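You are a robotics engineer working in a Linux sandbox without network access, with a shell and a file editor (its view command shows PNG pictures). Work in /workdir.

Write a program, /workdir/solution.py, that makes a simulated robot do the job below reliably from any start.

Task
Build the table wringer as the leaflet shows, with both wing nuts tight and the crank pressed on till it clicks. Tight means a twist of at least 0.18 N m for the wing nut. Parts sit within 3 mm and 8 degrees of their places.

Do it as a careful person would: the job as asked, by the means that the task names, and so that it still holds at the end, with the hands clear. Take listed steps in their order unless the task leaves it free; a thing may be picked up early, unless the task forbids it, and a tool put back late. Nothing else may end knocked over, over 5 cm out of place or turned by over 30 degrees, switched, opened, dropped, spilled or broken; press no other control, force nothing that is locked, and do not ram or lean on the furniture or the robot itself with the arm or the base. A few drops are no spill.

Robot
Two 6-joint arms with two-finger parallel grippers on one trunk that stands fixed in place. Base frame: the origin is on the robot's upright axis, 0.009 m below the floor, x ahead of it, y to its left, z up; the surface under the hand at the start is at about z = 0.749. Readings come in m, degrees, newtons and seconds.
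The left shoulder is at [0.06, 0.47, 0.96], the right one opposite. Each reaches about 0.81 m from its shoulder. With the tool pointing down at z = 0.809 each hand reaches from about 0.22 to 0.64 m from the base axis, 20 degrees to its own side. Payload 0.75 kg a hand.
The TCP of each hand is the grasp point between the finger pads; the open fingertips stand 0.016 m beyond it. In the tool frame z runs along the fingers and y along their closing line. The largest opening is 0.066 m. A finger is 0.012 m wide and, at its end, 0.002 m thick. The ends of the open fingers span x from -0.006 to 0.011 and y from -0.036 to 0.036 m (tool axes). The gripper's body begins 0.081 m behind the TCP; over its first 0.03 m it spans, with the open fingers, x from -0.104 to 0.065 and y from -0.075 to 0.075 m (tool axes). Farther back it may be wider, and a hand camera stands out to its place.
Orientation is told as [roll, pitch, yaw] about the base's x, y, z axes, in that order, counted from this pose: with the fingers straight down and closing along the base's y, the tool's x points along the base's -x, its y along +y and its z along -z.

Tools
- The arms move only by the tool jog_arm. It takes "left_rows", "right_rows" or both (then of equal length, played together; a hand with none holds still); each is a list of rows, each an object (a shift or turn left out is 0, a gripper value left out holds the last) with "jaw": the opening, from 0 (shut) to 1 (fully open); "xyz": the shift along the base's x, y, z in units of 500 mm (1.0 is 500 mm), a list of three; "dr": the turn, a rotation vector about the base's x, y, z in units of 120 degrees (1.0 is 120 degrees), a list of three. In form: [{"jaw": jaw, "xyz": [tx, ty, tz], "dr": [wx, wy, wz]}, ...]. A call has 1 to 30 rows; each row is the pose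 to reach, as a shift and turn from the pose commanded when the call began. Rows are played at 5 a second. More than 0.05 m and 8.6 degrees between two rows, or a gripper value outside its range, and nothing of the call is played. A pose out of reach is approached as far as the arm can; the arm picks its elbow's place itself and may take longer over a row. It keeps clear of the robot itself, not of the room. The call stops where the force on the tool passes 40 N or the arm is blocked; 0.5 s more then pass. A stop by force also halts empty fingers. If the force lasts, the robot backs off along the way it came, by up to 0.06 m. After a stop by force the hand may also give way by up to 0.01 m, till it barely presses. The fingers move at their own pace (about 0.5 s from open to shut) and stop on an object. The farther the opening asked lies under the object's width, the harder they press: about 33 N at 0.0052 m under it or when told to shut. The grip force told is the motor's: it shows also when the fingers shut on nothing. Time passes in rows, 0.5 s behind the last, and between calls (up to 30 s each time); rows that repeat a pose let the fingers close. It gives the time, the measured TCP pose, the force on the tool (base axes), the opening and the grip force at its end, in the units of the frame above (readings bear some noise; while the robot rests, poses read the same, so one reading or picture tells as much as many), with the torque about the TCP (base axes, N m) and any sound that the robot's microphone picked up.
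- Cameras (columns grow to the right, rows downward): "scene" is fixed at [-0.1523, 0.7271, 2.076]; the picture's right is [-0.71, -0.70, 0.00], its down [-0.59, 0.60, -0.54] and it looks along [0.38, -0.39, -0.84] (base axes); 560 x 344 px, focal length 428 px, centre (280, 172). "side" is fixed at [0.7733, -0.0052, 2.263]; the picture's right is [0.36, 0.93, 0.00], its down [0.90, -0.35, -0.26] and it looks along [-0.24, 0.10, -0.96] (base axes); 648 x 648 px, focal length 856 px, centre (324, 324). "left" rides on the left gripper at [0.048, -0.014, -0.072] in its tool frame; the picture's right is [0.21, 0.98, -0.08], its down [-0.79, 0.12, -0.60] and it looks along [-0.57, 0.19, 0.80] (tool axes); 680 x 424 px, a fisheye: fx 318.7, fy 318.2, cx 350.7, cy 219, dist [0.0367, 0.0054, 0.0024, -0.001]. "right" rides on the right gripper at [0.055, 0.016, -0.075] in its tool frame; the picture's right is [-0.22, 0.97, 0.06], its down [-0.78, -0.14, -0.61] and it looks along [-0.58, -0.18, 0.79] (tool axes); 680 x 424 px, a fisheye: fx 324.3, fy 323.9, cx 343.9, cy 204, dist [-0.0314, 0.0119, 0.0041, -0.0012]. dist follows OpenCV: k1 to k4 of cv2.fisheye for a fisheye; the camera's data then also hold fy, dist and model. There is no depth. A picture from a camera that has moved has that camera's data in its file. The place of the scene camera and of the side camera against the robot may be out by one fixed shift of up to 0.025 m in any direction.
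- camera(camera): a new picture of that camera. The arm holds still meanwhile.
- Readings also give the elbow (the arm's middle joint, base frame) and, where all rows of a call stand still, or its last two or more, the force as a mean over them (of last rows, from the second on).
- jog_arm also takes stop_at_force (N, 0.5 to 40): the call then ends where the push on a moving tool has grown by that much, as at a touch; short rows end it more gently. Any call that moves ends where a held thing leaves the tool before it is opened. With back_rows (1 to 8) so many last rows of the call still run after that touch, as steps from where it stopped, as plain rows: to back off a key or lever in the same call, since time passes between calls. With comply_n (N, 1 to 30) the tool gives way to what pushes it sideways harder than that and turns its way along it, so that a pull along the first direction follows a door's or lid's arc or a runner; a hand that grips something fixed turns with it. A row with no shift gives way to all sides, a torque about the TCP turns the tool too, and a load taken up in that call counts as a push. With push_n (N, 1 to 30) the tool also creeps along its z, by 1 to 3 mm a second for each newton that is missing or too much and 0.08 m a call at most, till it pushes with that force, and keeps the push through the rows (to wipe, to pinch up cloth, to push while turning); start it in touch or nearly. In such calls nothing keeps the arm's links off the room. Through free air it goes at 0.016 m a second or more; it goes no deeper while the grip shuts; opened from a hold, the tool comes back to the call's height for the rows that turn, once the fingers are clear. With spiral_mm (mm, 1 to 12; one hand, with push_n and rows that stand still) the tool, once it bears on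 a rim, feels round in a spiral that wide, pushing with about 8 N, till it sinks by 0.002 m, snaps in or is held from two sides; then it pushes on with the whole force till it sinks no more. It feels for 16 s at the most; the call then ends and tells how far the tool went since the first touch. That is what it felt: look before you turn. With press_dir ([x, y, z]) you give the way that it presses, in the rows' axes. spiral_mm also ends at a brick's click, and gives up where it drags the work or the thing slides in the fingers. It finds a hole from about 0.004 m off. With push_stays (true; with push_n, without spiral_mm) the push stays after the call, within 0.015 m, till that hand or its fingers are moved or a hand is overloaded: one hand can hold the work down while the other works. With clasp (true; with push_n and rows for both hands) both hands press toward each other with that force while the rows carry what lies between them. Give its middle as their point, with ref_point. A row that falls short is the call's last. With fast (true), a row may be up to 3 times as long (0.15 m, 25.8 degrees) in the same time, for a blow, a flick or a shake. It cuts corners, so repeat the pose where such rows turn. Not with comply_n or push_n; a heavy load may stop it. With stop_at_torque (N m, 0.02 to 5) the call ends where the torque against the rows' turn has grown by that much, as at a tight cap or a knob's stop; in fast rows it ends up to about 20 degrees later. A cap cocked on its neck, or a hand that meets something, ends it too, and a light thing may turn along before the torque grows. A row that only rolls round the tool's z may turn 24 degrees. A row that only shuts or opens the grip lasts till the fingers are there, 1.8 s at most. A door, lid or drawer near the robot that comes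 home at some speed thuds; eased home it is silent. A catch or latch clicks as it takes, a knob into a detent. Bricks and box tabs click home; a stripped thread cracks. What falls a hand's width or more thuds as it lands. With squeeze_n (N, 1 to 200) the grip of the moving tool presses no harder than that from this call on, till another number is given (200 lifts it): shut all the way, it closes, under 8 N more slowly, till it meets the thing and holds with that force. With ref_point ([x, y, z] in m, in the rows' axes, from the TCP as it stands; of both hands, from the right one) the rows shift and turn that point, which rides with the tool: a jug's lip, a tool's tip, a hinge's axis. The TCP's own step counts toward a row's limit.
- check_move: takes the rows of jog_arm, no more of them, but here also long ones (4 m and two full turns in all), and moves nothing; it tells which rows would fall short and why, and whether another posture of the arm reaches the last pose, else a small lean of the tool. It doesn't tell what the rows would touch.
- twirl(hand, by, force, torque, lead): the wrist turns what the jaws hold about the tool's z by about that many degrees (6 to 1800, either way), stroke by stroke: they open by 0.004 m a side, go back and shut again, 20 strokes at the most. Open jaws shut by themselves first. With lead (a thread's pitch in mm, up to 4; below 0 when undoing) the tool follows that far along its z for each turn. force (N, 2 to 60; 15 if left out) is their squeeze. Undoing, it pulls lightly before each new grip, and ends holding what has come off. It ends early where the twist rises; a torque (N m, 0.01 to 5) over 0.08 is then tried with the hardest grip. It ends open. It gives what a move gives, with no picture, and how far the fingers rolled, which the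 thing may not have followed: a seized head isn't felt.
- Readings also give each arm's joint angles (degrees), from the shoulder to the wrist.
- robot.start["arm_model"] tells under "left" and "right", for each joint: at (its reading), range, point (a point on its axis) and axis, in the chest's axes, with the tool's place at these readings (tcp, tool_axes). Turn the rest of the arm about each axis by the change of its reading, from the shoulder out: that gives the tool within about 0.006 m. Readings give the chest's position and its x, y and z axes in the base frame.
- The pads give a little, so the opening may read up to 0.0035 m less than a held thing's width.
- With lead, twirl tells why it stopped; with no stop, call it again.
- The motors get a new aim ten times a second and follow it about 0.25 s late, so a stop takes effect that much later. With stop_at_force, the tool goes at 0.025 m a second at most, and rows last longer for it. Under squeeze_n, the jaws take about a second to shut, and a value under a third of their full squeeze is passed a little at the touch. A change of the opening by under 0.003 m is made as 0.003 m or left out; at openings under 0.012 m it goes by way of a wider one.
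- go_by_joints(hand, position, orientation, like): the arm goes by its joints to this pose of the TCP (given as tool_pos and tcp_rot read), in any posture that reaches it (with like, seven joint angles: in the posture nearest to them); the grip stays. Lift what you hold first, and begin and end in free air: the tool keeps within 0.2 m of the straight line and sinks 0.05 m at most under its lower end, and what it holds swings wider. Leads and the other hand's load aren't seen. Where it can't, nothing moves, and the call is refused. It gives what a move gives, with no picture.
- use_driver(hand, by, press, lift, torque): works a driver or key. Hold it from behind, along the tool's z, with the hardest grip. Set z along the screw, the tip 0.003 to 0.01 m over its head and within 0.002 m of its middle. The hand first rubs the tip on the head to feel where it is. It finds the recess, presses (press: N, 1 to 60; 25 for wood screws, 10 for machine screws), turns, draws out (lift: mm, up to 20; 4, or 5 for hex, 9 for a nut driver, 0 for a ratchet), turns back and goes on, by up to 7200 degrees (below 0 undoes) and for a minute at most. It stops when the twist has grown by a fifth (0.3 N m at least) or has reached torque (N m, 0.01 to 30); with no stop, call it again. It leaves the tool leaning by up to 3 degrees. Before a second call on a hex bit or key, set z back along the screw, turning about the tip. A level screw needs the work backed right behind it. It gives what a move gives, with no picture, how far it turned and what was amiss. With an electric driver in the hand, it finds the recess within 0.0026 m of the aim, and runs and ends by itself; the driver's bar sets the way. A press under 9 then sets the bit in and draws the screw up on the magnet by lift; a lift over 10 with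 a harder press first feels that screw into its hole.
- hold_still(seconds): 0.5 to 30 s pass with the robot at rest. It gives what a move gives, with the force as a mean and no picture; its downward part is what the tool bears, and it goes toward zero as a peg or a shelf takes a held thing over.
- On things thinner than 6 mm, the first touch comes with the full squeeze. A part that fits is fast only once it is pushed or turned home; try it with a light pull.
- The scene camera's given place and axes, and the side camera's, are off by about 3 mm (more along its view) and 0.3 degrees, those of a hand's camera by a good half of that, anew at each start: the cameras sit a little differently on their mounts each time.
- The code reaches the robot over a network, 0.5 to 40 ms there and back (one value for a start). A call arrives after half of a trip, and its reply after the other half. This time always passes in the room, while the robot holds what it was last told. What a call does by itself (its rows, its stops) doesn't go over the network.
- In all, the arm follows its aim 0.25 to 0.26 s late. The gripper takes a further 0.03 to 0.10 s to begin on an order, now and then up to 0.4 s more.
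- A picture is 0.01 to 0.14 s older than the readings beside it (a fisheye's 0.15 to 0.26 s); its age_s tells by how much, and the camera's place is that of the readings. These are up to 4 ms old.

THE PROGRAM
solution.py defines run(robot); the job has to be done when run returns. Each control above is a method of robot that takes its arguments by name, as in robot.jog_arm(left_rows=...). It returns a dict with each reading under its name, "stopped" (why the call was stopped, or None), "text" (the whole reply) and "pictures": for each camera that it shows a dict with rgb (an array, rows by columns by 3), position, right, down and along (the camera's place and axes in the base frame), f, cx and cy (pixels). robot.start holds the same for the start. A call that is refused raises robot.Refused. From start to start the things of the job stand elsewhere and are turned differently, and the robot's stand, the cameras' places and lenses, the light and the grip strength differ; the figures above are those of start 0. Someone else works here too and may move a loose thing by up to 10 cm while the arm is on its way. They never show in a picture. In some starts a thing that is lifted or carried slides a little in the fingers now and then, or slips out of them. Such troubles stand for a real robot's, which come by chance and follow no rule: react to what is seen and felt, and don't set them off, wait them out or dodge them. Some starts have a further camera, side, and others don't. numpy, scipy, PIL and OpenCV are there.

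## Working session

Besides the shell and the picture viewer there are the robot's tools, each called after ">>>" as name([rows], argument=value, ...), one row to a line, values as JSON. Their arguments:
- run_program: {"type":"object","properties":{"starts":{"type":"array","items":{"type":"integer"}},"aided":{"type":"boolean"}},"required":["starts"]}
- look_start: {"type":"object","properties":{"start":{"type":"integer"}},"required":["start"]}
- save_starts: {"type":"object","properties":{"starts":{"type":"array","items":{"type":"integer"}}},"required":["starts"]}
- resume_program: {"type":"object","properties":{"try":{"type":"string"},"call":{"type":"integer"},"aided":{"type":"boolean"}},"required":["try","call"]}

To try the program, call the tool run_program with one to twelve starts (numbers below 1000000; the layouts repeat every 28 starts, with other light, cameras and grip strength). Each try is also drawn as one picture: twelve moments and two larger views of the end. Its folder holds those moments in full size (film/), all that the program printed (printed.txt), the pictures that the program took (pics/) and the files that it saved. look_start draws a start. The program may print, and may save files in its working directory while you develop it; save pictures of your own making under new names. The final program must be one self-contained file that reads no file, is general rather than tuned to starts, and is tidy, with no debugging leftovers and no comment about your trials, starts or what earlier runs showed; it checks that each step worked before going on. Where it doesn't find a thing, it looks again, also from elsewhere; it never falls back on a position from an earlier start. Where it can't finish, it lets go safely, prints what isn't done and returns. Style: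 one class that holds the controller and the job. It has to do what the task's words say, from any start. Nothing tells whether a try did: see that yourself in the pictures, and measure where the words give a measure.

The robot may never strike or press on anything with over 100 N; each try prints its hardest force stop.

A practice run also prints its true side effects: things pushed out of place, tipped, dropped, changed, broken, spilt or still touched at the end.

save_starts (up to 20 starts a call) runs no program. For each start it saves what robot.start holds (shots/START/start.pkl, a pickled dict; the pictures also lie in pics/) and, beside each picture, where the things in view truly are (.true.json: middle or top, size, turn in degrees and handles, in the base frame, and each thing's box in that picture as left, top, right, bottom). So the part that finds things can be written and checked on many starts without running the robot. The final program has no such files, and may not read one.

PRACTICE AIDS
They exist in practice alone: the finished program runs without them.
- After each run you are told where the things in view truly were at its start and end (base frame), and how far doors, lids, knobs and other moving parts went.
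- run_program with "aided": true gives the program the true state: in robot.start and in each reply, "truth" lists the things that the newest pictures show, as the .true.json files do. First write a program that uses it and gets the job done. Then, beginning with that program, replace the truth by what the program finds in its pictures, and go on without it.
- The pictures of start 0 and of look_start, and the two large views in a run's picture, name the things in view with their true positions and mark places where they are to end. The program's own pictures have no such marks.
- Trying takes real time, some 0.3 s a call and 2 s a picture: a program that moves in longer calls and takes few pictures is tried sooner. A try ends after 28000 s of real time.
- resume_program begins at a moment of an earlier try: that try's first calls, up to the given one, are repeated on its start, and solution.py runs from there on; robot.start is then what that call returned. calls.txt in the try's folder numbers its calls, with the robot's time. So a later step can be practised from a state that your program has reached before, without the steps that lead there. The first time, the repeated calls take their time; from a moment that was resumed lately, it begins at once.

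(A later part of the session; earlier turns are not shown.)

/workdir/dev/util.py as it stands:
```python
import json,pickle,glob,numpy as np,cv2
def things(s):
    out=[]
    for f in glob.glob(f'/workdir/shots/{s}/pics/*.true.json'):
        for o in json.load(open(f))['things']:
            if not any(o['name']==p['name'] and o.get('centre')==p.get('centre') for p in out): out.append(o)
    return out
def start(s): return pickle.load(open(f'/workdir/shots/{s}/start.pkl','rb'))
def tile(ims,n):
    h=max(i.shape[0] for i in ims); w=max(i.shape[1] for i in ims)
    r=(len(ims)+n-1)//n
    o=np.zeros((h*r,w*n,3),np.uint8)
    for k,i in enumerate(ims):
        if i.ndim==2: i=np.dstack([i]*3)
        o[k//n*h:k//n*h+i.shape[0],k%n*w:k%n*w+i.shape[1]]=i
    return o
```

>>> run_program(starts=[2], aided=true)

```text
start 2: the program ran to its end; ended at 204 s after 178 calls; force stops 3, the hardest at 83 N; side effects: none; picture: runs/005_start2/film.png
truly, at the start (base frame, m): green wringer frame middle [0.457, -0.109, 0.829], turned -76.0 degrees; white drip pan middle [0.577, 0.219, 0.74], turned 19.0 degrees; wooden bearing block middle [0.412, 0.203, 0.741], turned 35.0 degrees; wooden bearing block middle [0.418, -0.541, 0.741], turned 124.0 degrees; brass pressure block middle [0.27, -0.29, 0.753], turned 78.0 degrees; brass pressure block middle [0.28, -0.431, 0.753], turned -32.0 degrees; red rubber buffer middle [0.221, -0.329, 0.741], turned 53.0 degrees; red rubber buffer middle [0.262, -0.345, 0.741], turned 42.0 degrees; cream drive roller middle [0.309, -0.088, 0.756], turned -1.0 degrees; grey top roller middle [0.242, -0.076, 0.756], turned 179.0 degrees; green top bar middle [0.433, 0.426, 0.738], turned 8.0 degrees; wing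 nut middle [0.196, -0.398, 0.739], turned 93.0 degrees; wing nut middle [0.329, 0.353, 0.739], turned -30.0 degrees; green wringer crank middle [0.44, -0.409, 0.744], turned 16.0 degrees; wooden roller rest middle [0.277, -0.076, 0.745], turned -91.0 degrees; wringer leaflet middle [0.712, -0.369, 0.871], turned -90.0 degrees
truly, at the end (base frame, m): green wringer frame middle [0.465, -0.114, 0.829], turned -76.0 degrees; white drip pan middle [0.574, 0.218, 0.74], turned 19.0 degrees; wooden bearing block middle [0.412, 0.203, 0.741], turned 35.0 degrees; wooden bearing block middle [0.418, -0.541, 0.741], turned 124.0 degrees; brass pressure block middle [0.341, -0.358, 0.753], turned 78.0 degrees; brass pressure block middle [0.28, -0.431, 0.753], turned -32.0 degrees; red rubber buffer middle [0.221, -0.329, 0.741], turned 53.0 degrees; red rubber buffer middle [0.262, -0.345, 0.741], turned 42.0 degrees; cream drive roller middle [0.304, -0.097, 0.756], turned -176.0 degrees; grey top roller middle [0.235, -0.091, 0.756], turned 4.0 degrees; green top bar middle [0.422, 0.399, 0.738], turned -2.0 degrees; wing nut middle [0.196, -0.398, 0.739], turned 93.0 degrees; wing nut middle [0.329, 0.353, 0.739], turned -30.0 degrees; green wringer crank middle [0.44, -0.409, 0.744], turned 16.0 degrees; wooden roller rest middle [0.269, -0.088, 0.745], turned -86.0 degrees; wringer leaflet middle [0.712, -0.369, 0.871], turned -90.0 degrees
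```

```bash
cd /workdir/runs/005_start2; grep -n -v "None$" out.txt | grep -v ":pic" | cut -c1-330; python3 - <<'E'
import re
for i,l in enumerate(open('out.txt')):
    m=re.search(r'err \[(.*?)\] \[(.*?)\]',l)
    if m:
        e=list(map(float,m.group(1).split()))
        if max(map(abs,e))>14: print(i,l[:150]); 
        if i>125: break
E
```

```text
87:move 1.1s left t 112.5 p [0.5677 0.4457 0.7486] err [ 17.7   2.7 -32.4] [-11.    1.4 176.4] F [-3.2, -0.3, 2.1] M [-0.12, -0.13, 0.06] w 0.0659 0.0 q [2.4, 43.7, 0.0, 85.4, 1.1, 43.8, 175.2] stopped in row 4 (left hand): the force on the tool passed its limit at 65 N (the readings are from after the stop); the commanded pose 
119:move 1.0s left t 142.3 p [0.3956 0.0116 0.7958] err [ -29.4   -8.4 -256.2] [-25.8  27.9 173.7] F [2.7, -4.6, -1.2] M [0.1, 0.02, -0.02] w 0.0659 0.1 q [54.7, 40.4, 0.0, 84.8, 174.8, -30.3, 5.4] stopped in row 4 (left hand): the force on the tool passed its limit at 59 N (the readings are from after the stop); the commanded p
120:move 1.5s left t 143.9 p [0.4017 0.0112 0.7563] err [ -23.3   -8.8 -214.7] [-36.2  41.  171.2] F [-2.9, 4.7, 5.3] M [-0.15, 0.13, -0.11] w 0.0659 0.1 q [54.4, 44.3, 0.0, 88.8, 169.5, -16.9, 12.4] stopped in row 4 (left hand): the force on the tool passed its limit at 83 N (the readings are from after the stop); the commanded
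82 move 0.6s left t 108.0 p [0.3166 0.4105 0.7898] err [  6.6   0.5 -56.2] [ -6.    1.9 177. ] F [2.2, -1.1, -3.2] M [-0.01, -0.05, 0.01] w 0.0659 0.0 q 
84 move 0.4s left t 108.8 p [0.3127 0.4112 0.811 ] err [  2.7   1.2 -59. ] [ -5.6   2.  177.1] F [0.3, -0.2, -3.3] M [-0.01, -0.11, -0.04] w 0.0659 0.0 q
85 move 1.1s left t 110.7 p [0.5534 0.4434 0.8119] err [  3.4   0.4 -58.1] [ -6.4   1.6 176.4] F [-4.8, -0.6, 0.4] M [0.01, -0.1, -0.01] w 0.0659 0.1 q [
86 move 1.1s left t 112.5 p [0.5677 0.4457 0.7486] err [ 17.7   2.7 -32.4] [-11.    1.4 176.4] F [-3.2, -0.3, 2.1] M [-0.12, -0.13, 0.06] w 0.0659 0.0 q 
88 move 1.1s left t 114.1 p [0.5329 0.4508 0.7461] err [ 22.8   5.6 -29.9] [-86.    3.5 156.2] F [6.0, 2.0, 0.4] M [-0.11, 0.1, 0.13] w 0.0656 0.0 q [2.5
90 move 0.6s left t 115.0 p [0.5313 0.4483 0.7457] err [-18.7   5.3 -35.3] [-26.1 -23.9  89.3] F [-2.2, -0.5, 4.2] M [-0.14, -0.15, -0.08] w 0.0659 0.1 q
92 move 0.6s left t 115.9 p [0.5312 0.4471 0.7464] err [-18.8   4.1 -99.6] [-49.    1.3 172.5] F [2.6, -0.8, -0.8] M [-0.08, -0.18, 0.13] w 0.0659 0.1 q 
94 move 0.4s left t 116.7 p [0.5301 0.4453 0.7652] err [ -19.9    2.3 -104.8] [-47.6   2.3 171.7] F [3.2, -0.1, -3.3] M [0.01, -0.14, 0.07] w 0.0659 0.0 
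95 move 0.7s left t 117.9 p [0.4157 0.4299 0.7702] err [-17.3   3.9 -99.8] [-47.7   4.  171.8] F [3.3, -0.5, -4.1] M [0.02, 0.09, -0.05] w 0.0659 0.1 q [
96 move 1.9s left t 121.1 p [0.4158 0.4237 0.755 ] err [-17.2  -2.3 -91. ] [ -4.4 -49.2 170.1] F [-4.4, 0.2, 7.1] M [-0.11, -0.19, -0.12] w 0.0659 0.0 q 
98 move 3.4s left t 124.4 p [0.4252 0.4307 0.7579] err [ -7.8   4.7 -88.1] [  51.9   -4.7 -172.1] F [4.6, 0.5, 4.7] M [-0.29, -0.18, 0.12] w 0.0659 0.1 q
100 move 0.6s left t 125.2 p [0.4159 0.4295 0.7716] err [-17.1   3.5 -98.4] [-48.5   3.7 171.8] F [2.5, 0.1, -4.2] M [0.03, -0.14, -0.01] w 0.0659 0.0 q [
101 move 1.4s left t 127.7 p [0.5148 0.2611 0.7705] err [-35.2  31.1 -99.5] [  49.6  -21.7 -171.1] F [-2.7, 0.1, 2.1] M [0.11, -0.06, 0.05] w 0.0659 0.0 q
102 move 0.8s left t 128.7 p [0.512  0.2484 0.7579] err [  6.9  -3.6 -72.1] [  47.7  -22.4 -171.1] F [3.2, 0.7, 8.2] M [-0.36, 0.2, -0.01] w 0.0653 0.2 q 
104 move 1.1s left t 130.4 p [0.5412 0.2284 0.7889] err [ -8.8  -1.6 -91.1] [-43.6  19.6 172. ] F [-2.6, 1.2, 0.6] M [-0.04, -0.15, -0.02] w 0.0659 0.0 q 
106 move 1.0s left t 132.2 p [0.3998 0.2973 0.9628] err [ -0.2  -2.7 -87.2] [-46.2  15.2 171.6] F [3.8, -1.8, -0.1] M [-0.08, -0.08, 0.01] w 0.0659 0.1 q 
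107 move 0.4s left t 132.9 p [0.3984 0.2977 0.9628] err [ -1.6  -2.3 -87.2] [-45.9  15.1 171.6] F [5.0, -2.1, -2.0] M [-0.12, -0.16, -0.02] w 0.0659 0.1 q
108 move 1.0s left t 134.8 p [0.2723 0.0593 0.9629] err [ -7.7  -0.7 -87.1] [-26.   41.6 172. ] F [-1.4, 3.5, -0.4] M [-0.14, 0.0, -0.01] w 0.0659 0.1 q [
109 move 1.7s left t 137.3 p [0.2788 0.0537 0.782 ] err [ -1.2  -6.3 -40. ] [-24.6  45.  171.4] F [-7.0, 11.6, 25.2] M [-0.03, 0.89, -0.36] w 0.0659 0.0 q
111 move 0.6s left t 138.1 p [0.279  0.0532 0.782 ] err [ 27.4 -59.7 -40. ] [-38.   70.8 159.7] F [-6.1, 11.0, 22.8] M [-0.06, 0.84, -0.37] w 0.0659 0.2 q
113 move 1.0s left t 139.0 p [0.2823 0.0435 0.782 ] err [  2.3 -16.5 -60. ] [-30.   24.3 142.2] F [-4.2, 10.4, 19.2] M [-0.26, 0.49, -0.34] w 0.0656 0.0 q
115 move 0.8s left t 140.0 p [0.2787 0.0486 0.7954] err [  -1.3  -11.4 -256.6] [  20.2  -36.2 -174.9] F [2.8, -4.2, -3.7] M [-0.14, -0.1, -0.03] w 0.0659 
117 move 0.4s left t 140.8 p [0.2787 0.0487 0.7954] err [  -1.3  -11.3 -256.6] [  20.2  -36.2 -174.8] F [1.3, -3.1, -3.8] M [-0.14, -0.08, -0.03] w 0.0659
118 move 1.0s left t 142.3 p [0.3956 0.0116 0.7958] err [ -29.4   -8.4 -256.2] [-25.8  27.9 173.7] F [2.7, -4.6, -1.2] M [0.1, 0.02, -0.02] w 0.0659 0.1 q
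119 move 1.5s left t 143.9 p [0.4017 0.0112 0.7563] err [ -23.3   -8.8 -214.7] [-36.2  41.  171.2] F [-2.9, 4.7, 5.3] M [-0.15, 0.13, -0.11] w 0.0659 0.1 
121 move 0.9s left t 144.7 p [0.394  0.0234 0.7549] err [   6.8  -43.2 -216.1] [  59.   -69.2 -154.6] F [3.3, -5.4, -2.2] M [0.0, 0.02, 0.12] w 0.0659 0.1
123 move 0.7s left t 145.8 p [0.3954 0.0195 0.761 ] err [ -30.1  -30.5 -210. ] [  15.8  -40.  -142. ] F [-1.8, 1.7, 2.7] M [0.12, 0.05, -0.01] w 0.0659 0.
125 move 1.7s left t 148.9 p [ 0.3684 -0.0075  0.7603] err [ -26.6  -28.  -210.7] [  41.    17.7 -142. ] F [-2.3, 8.8, 1.8] M [-0.08, -0.06, -0.09] w 0.06
127 move 1.4s left t 150.9 p [0.3433 0.0583 0.8002] err [ -18.7  -39.4 -225.8] [  67.6  -45.8 -115.4] F [2.5, -5.7, -3.6] M [0.03, -0.07, 0.27] w 0.0659 0
```

```bash
cd /workdir/runs/005_start2; sed -n '79,83p;88p' out.txt | cut -c1-600; cd ../../dev; cat >> util.py <<'E'
def log(run):
    d=glob.glob(f'/workdir/runs/{run:03d}_*')[0]
    return pickle.load(open(d+'/log.pkl','rb'))
def pics(run,tag=None):
    return [list(r['pictures'].values())[0] for r in log(run)[1:] if tag is None or r['tag']==tag]
def bgr(p): return np.ascontiguousarray(p['rgb'][...,::-1])
def zoom(i,f): return cv2.resize(i,None,fx=f,fy=f,interpolation=cv2.INTER_CUBIC)
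E
python3 -c "
from util import *
ims=[]
for t in ('wood','brass','nut'):
  ims+=[zoom(bgr(p)[20:240,220:460],1.33) for p in pics(5,t)[:6]]
ims+=[zoom(bgr(p)[20:240,220:460],1.33) for p in pics(5,'buf')[:2]]
cv2.imwrite('a.png',tile(ims,6))
"
```

```text
move 1.6s left t 104.0 p [0.3143 0.4071 0.7883] err [ 4.3 -2.9  7.3] [-5.   1.4 -0.1] F [3.2, -0.8, -1.7] M [0.01, 0.17, -0.07] w 0.0659 0.1 q [9.9, 9.9, 0.0, 139.4, 10.0, 31.7, 77.7] None
pic 32 left bar 0.9s
move 1.6s left t 107.0 p [0.3157 0.4086 0.7886] err [ 5.7 -1.4  7.6] [  0.9  -4.  -54.9] F [2.2, -0.6, -3.2] M [0.03, 0.05, -0.02] w 0.0659 0.1 q [13.5, 8.0, 0.0, 142.3, 0.1, 25.7, 175.0] None
pic 33 left bar 0.9s
move 0.6s left t 108.0 p [0.3166 0.4105 0.7898] err [  6.6   0.5 -56.2] [ -6.    1.9 177. ] F [2.2, -1.1, -3.2] M [-0.01, -0.05, 0.01] w 0.0659 0.0 q [12.7, 7.8, 0.0, 142.4, 1.1, 25.7, 175.3] None
pic 35 left bar 0.8s
```

View /workdir/dev/a.png

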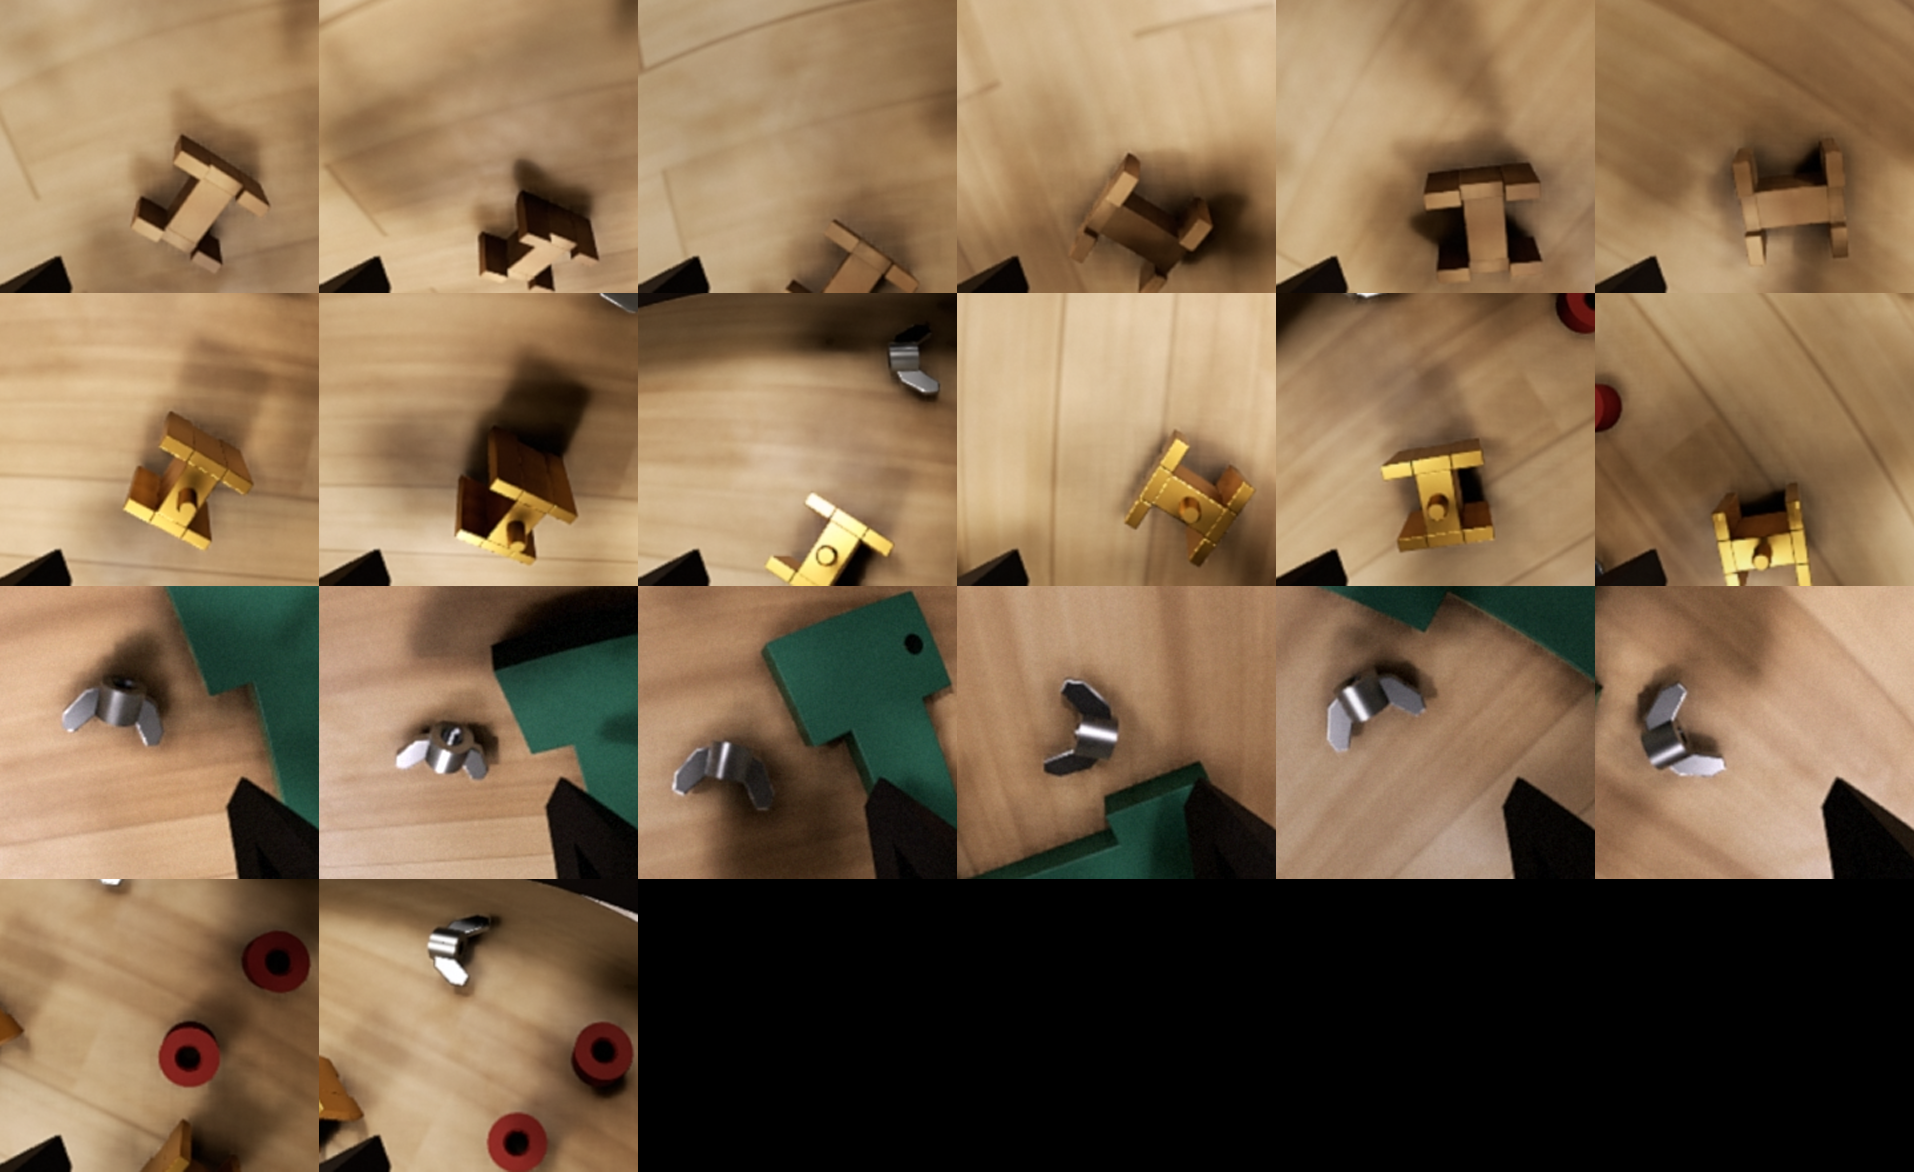

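```bash
cd /workdir/dev; grep -o "stopped in.*" ../runs/005_start2/out.txt | head -1; python3 -c "
from util import *
ims=[bgr(p)[::-1,::-1][:,40:640] for p in pics(5,'frameR')]
cv2.imwrite('a.png',tile(ims[:12],3))
ims=[zoom(bgr(p)[20:300,180:520],1.2) for p in pics(5,'crank')[:6]]
ims+=[zoom(bgr(p)[0:280,220:560],1.2) for p in pics(5,'rollR')[:5]]
cv2.imwrite('b.png',tile(ims,4))
"
```

```text
stopped in row 4 (left hand): the force on the tool passed its limit at 65 N (the readings are from after the stop); the commanded pose is now the measured one
```

View /workdir/dev/a.png

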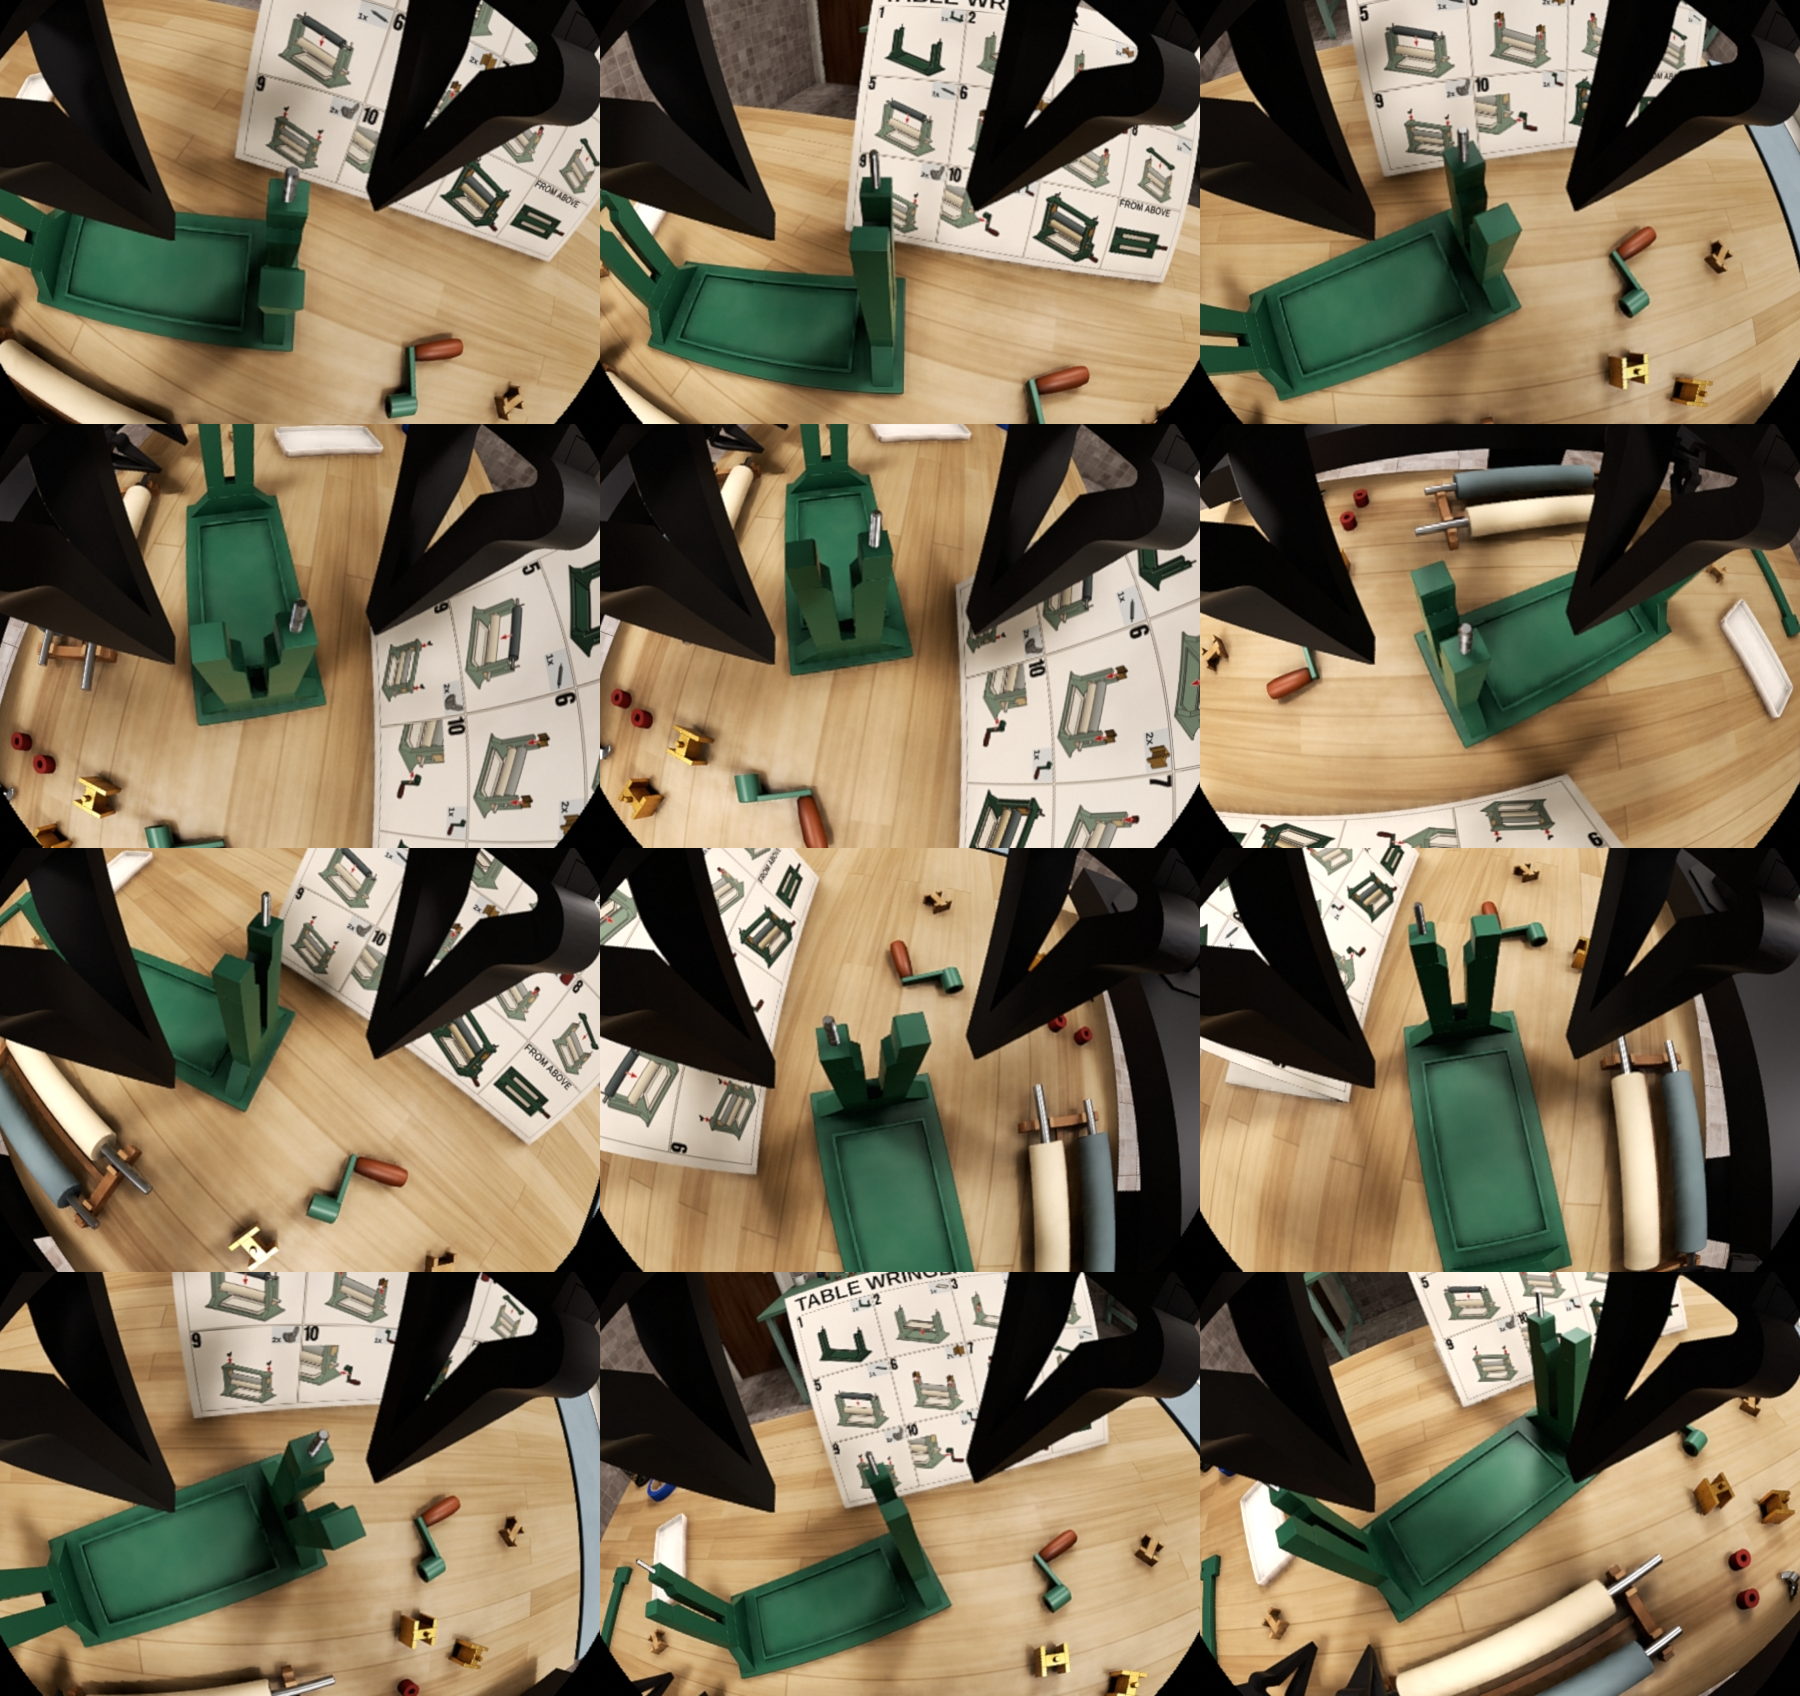

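View /workdir/dev/b.png

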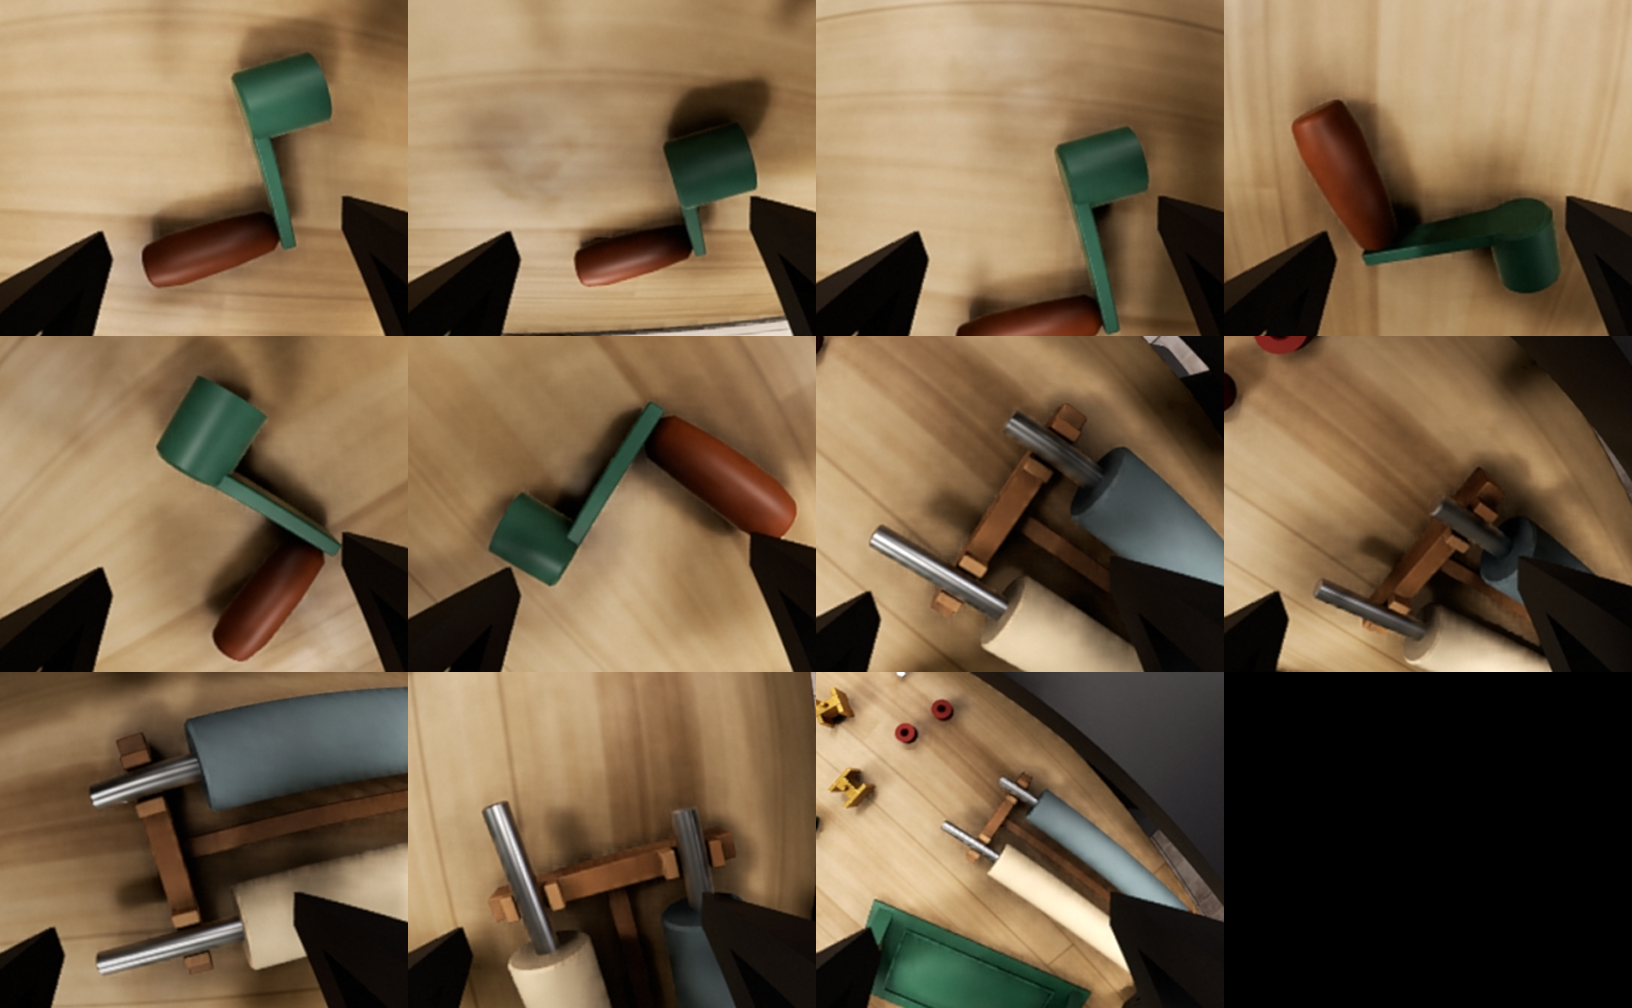

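```bash
cd /workdir/dev; cat > plan_view.py <<'E'
from util import *
col={'frame':(0,140,0),'pan':(255,255,255),'bearing':(40,90,160),'brass':(0,215,255),'buffer':(0,0,255),'cream':(180,230,240),'grey':(150,130,110),'top bar':(60,220,60),'nut':(255,0,255),'crank':(255,160,0),'rest':(30,60,110),'leaflet':(200,200,200)}
ims=[]
S=260
def px(x,y): return (int((1.0-y)*S),int((0.98-x)*S))
for s in range(28):
    T=things(s)
    if s<12 and not any('leaflet' in o['name'] for o in T): T=T+[o for o in things(s+28) if 'leaflet' in o['name']]
    im=np.full((int(0.95*S),int(1.65*S),3),50,np.uint8); im[0]=255; im[:,0]=255
    far=[]
    for sy in (.47,-.47):
        for r in (.55,.68): cv2.circle(im,px(.06,sy),int(r*S),(110,110,110),1)
    for o in T:
        k=[c for c in col if c in o['name']][0]; c=np.array(o['centre'][:2]); a,b=o['size'][:2]
        d=min(np.hypot(c[0]-.06,c[1]-sy) for sy in (.47,-.47))
        if d>0.6 and k not in('leaflet',): far.append('%s %.2f'%(k,d))
        if k in('cream','grey'): continue
        if k=='crank': b=o['size'][2]
        t=np.radians(o['yaw']); u=np.array([np.cos(t),np.sin(t)]); v=np.array([-u[1],u[0]])
        P=[c+i*a/2*u+j*b/2*v for i,j in((1,1),(1,-1),(-1,-1),(-1,1))]
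        cv2.fillPoly(im,[np.array([px(*p) for p in P])],col[k])
        if k=='frame': cv2.circle(im,px(*(c+u*a*.44)),4,(0,0,255),-1)
    cv2.putText(im,str(s),(5,20),0,.7,(0,255,255),2); ims.append(im); print(s,far)
cv2.imwrite('a.png',tile(ims,4))
E
python3 plan_view.py
```

```text
0 ['crank 0.60']
1 ['frame 0.63', 'bearing 0.62', 'brass 0.64']
2 []
3 ['frame 0.60', 'bearing 0.60', 'brass 0.68', 'buffer 0.63']
4 ['frame 0.62', 'buffer 0.60', 'nut 0.64']
5 ['bearing 0.66', 'buffer 0.61']
6 ['brass 0.72']
7 ['frame 0.61', 'brass 0.66']
8 ['frame 0.65', 'brass 0.61', 'nut 0.66']
9 ['frame 0.65', 'brass 0.60']
10 ['frame 0.70']
11 ['frame 0.64']
12 ['brass 0.70', 'buffer 0.64', 'buffer 0.60', 'top bar 0.61', 'crank 0.62']
13 ['frame 0.63', 'buffer 0.60', 'top bar 0.64', 'crank 0.64']
14 ['brass 0.60']
15 ['frame 0.69', 'brass 0.66']
16 ['frame 0.68']
17 ['brass 0.72', 'buffer 0.61', 'top bar 0.61', 'nut 0.68']
18 []
19 ['frame 0.61']
20 ['frame 0.69', 'bearing 0.66', 'top bar 0.69', 'nut 0.60']
21 ['frame 0.61', 'brass 0.63']
22 ['frame 0.61']
23 ['buffer 0.62']
24 []
25 ['frame 0.64', 'brass 0.62', 'top bar 0.66']
26 ['brass 0.62']
27 ['frame 0.62', 'pan 0.60', 'brass 0.63']
```

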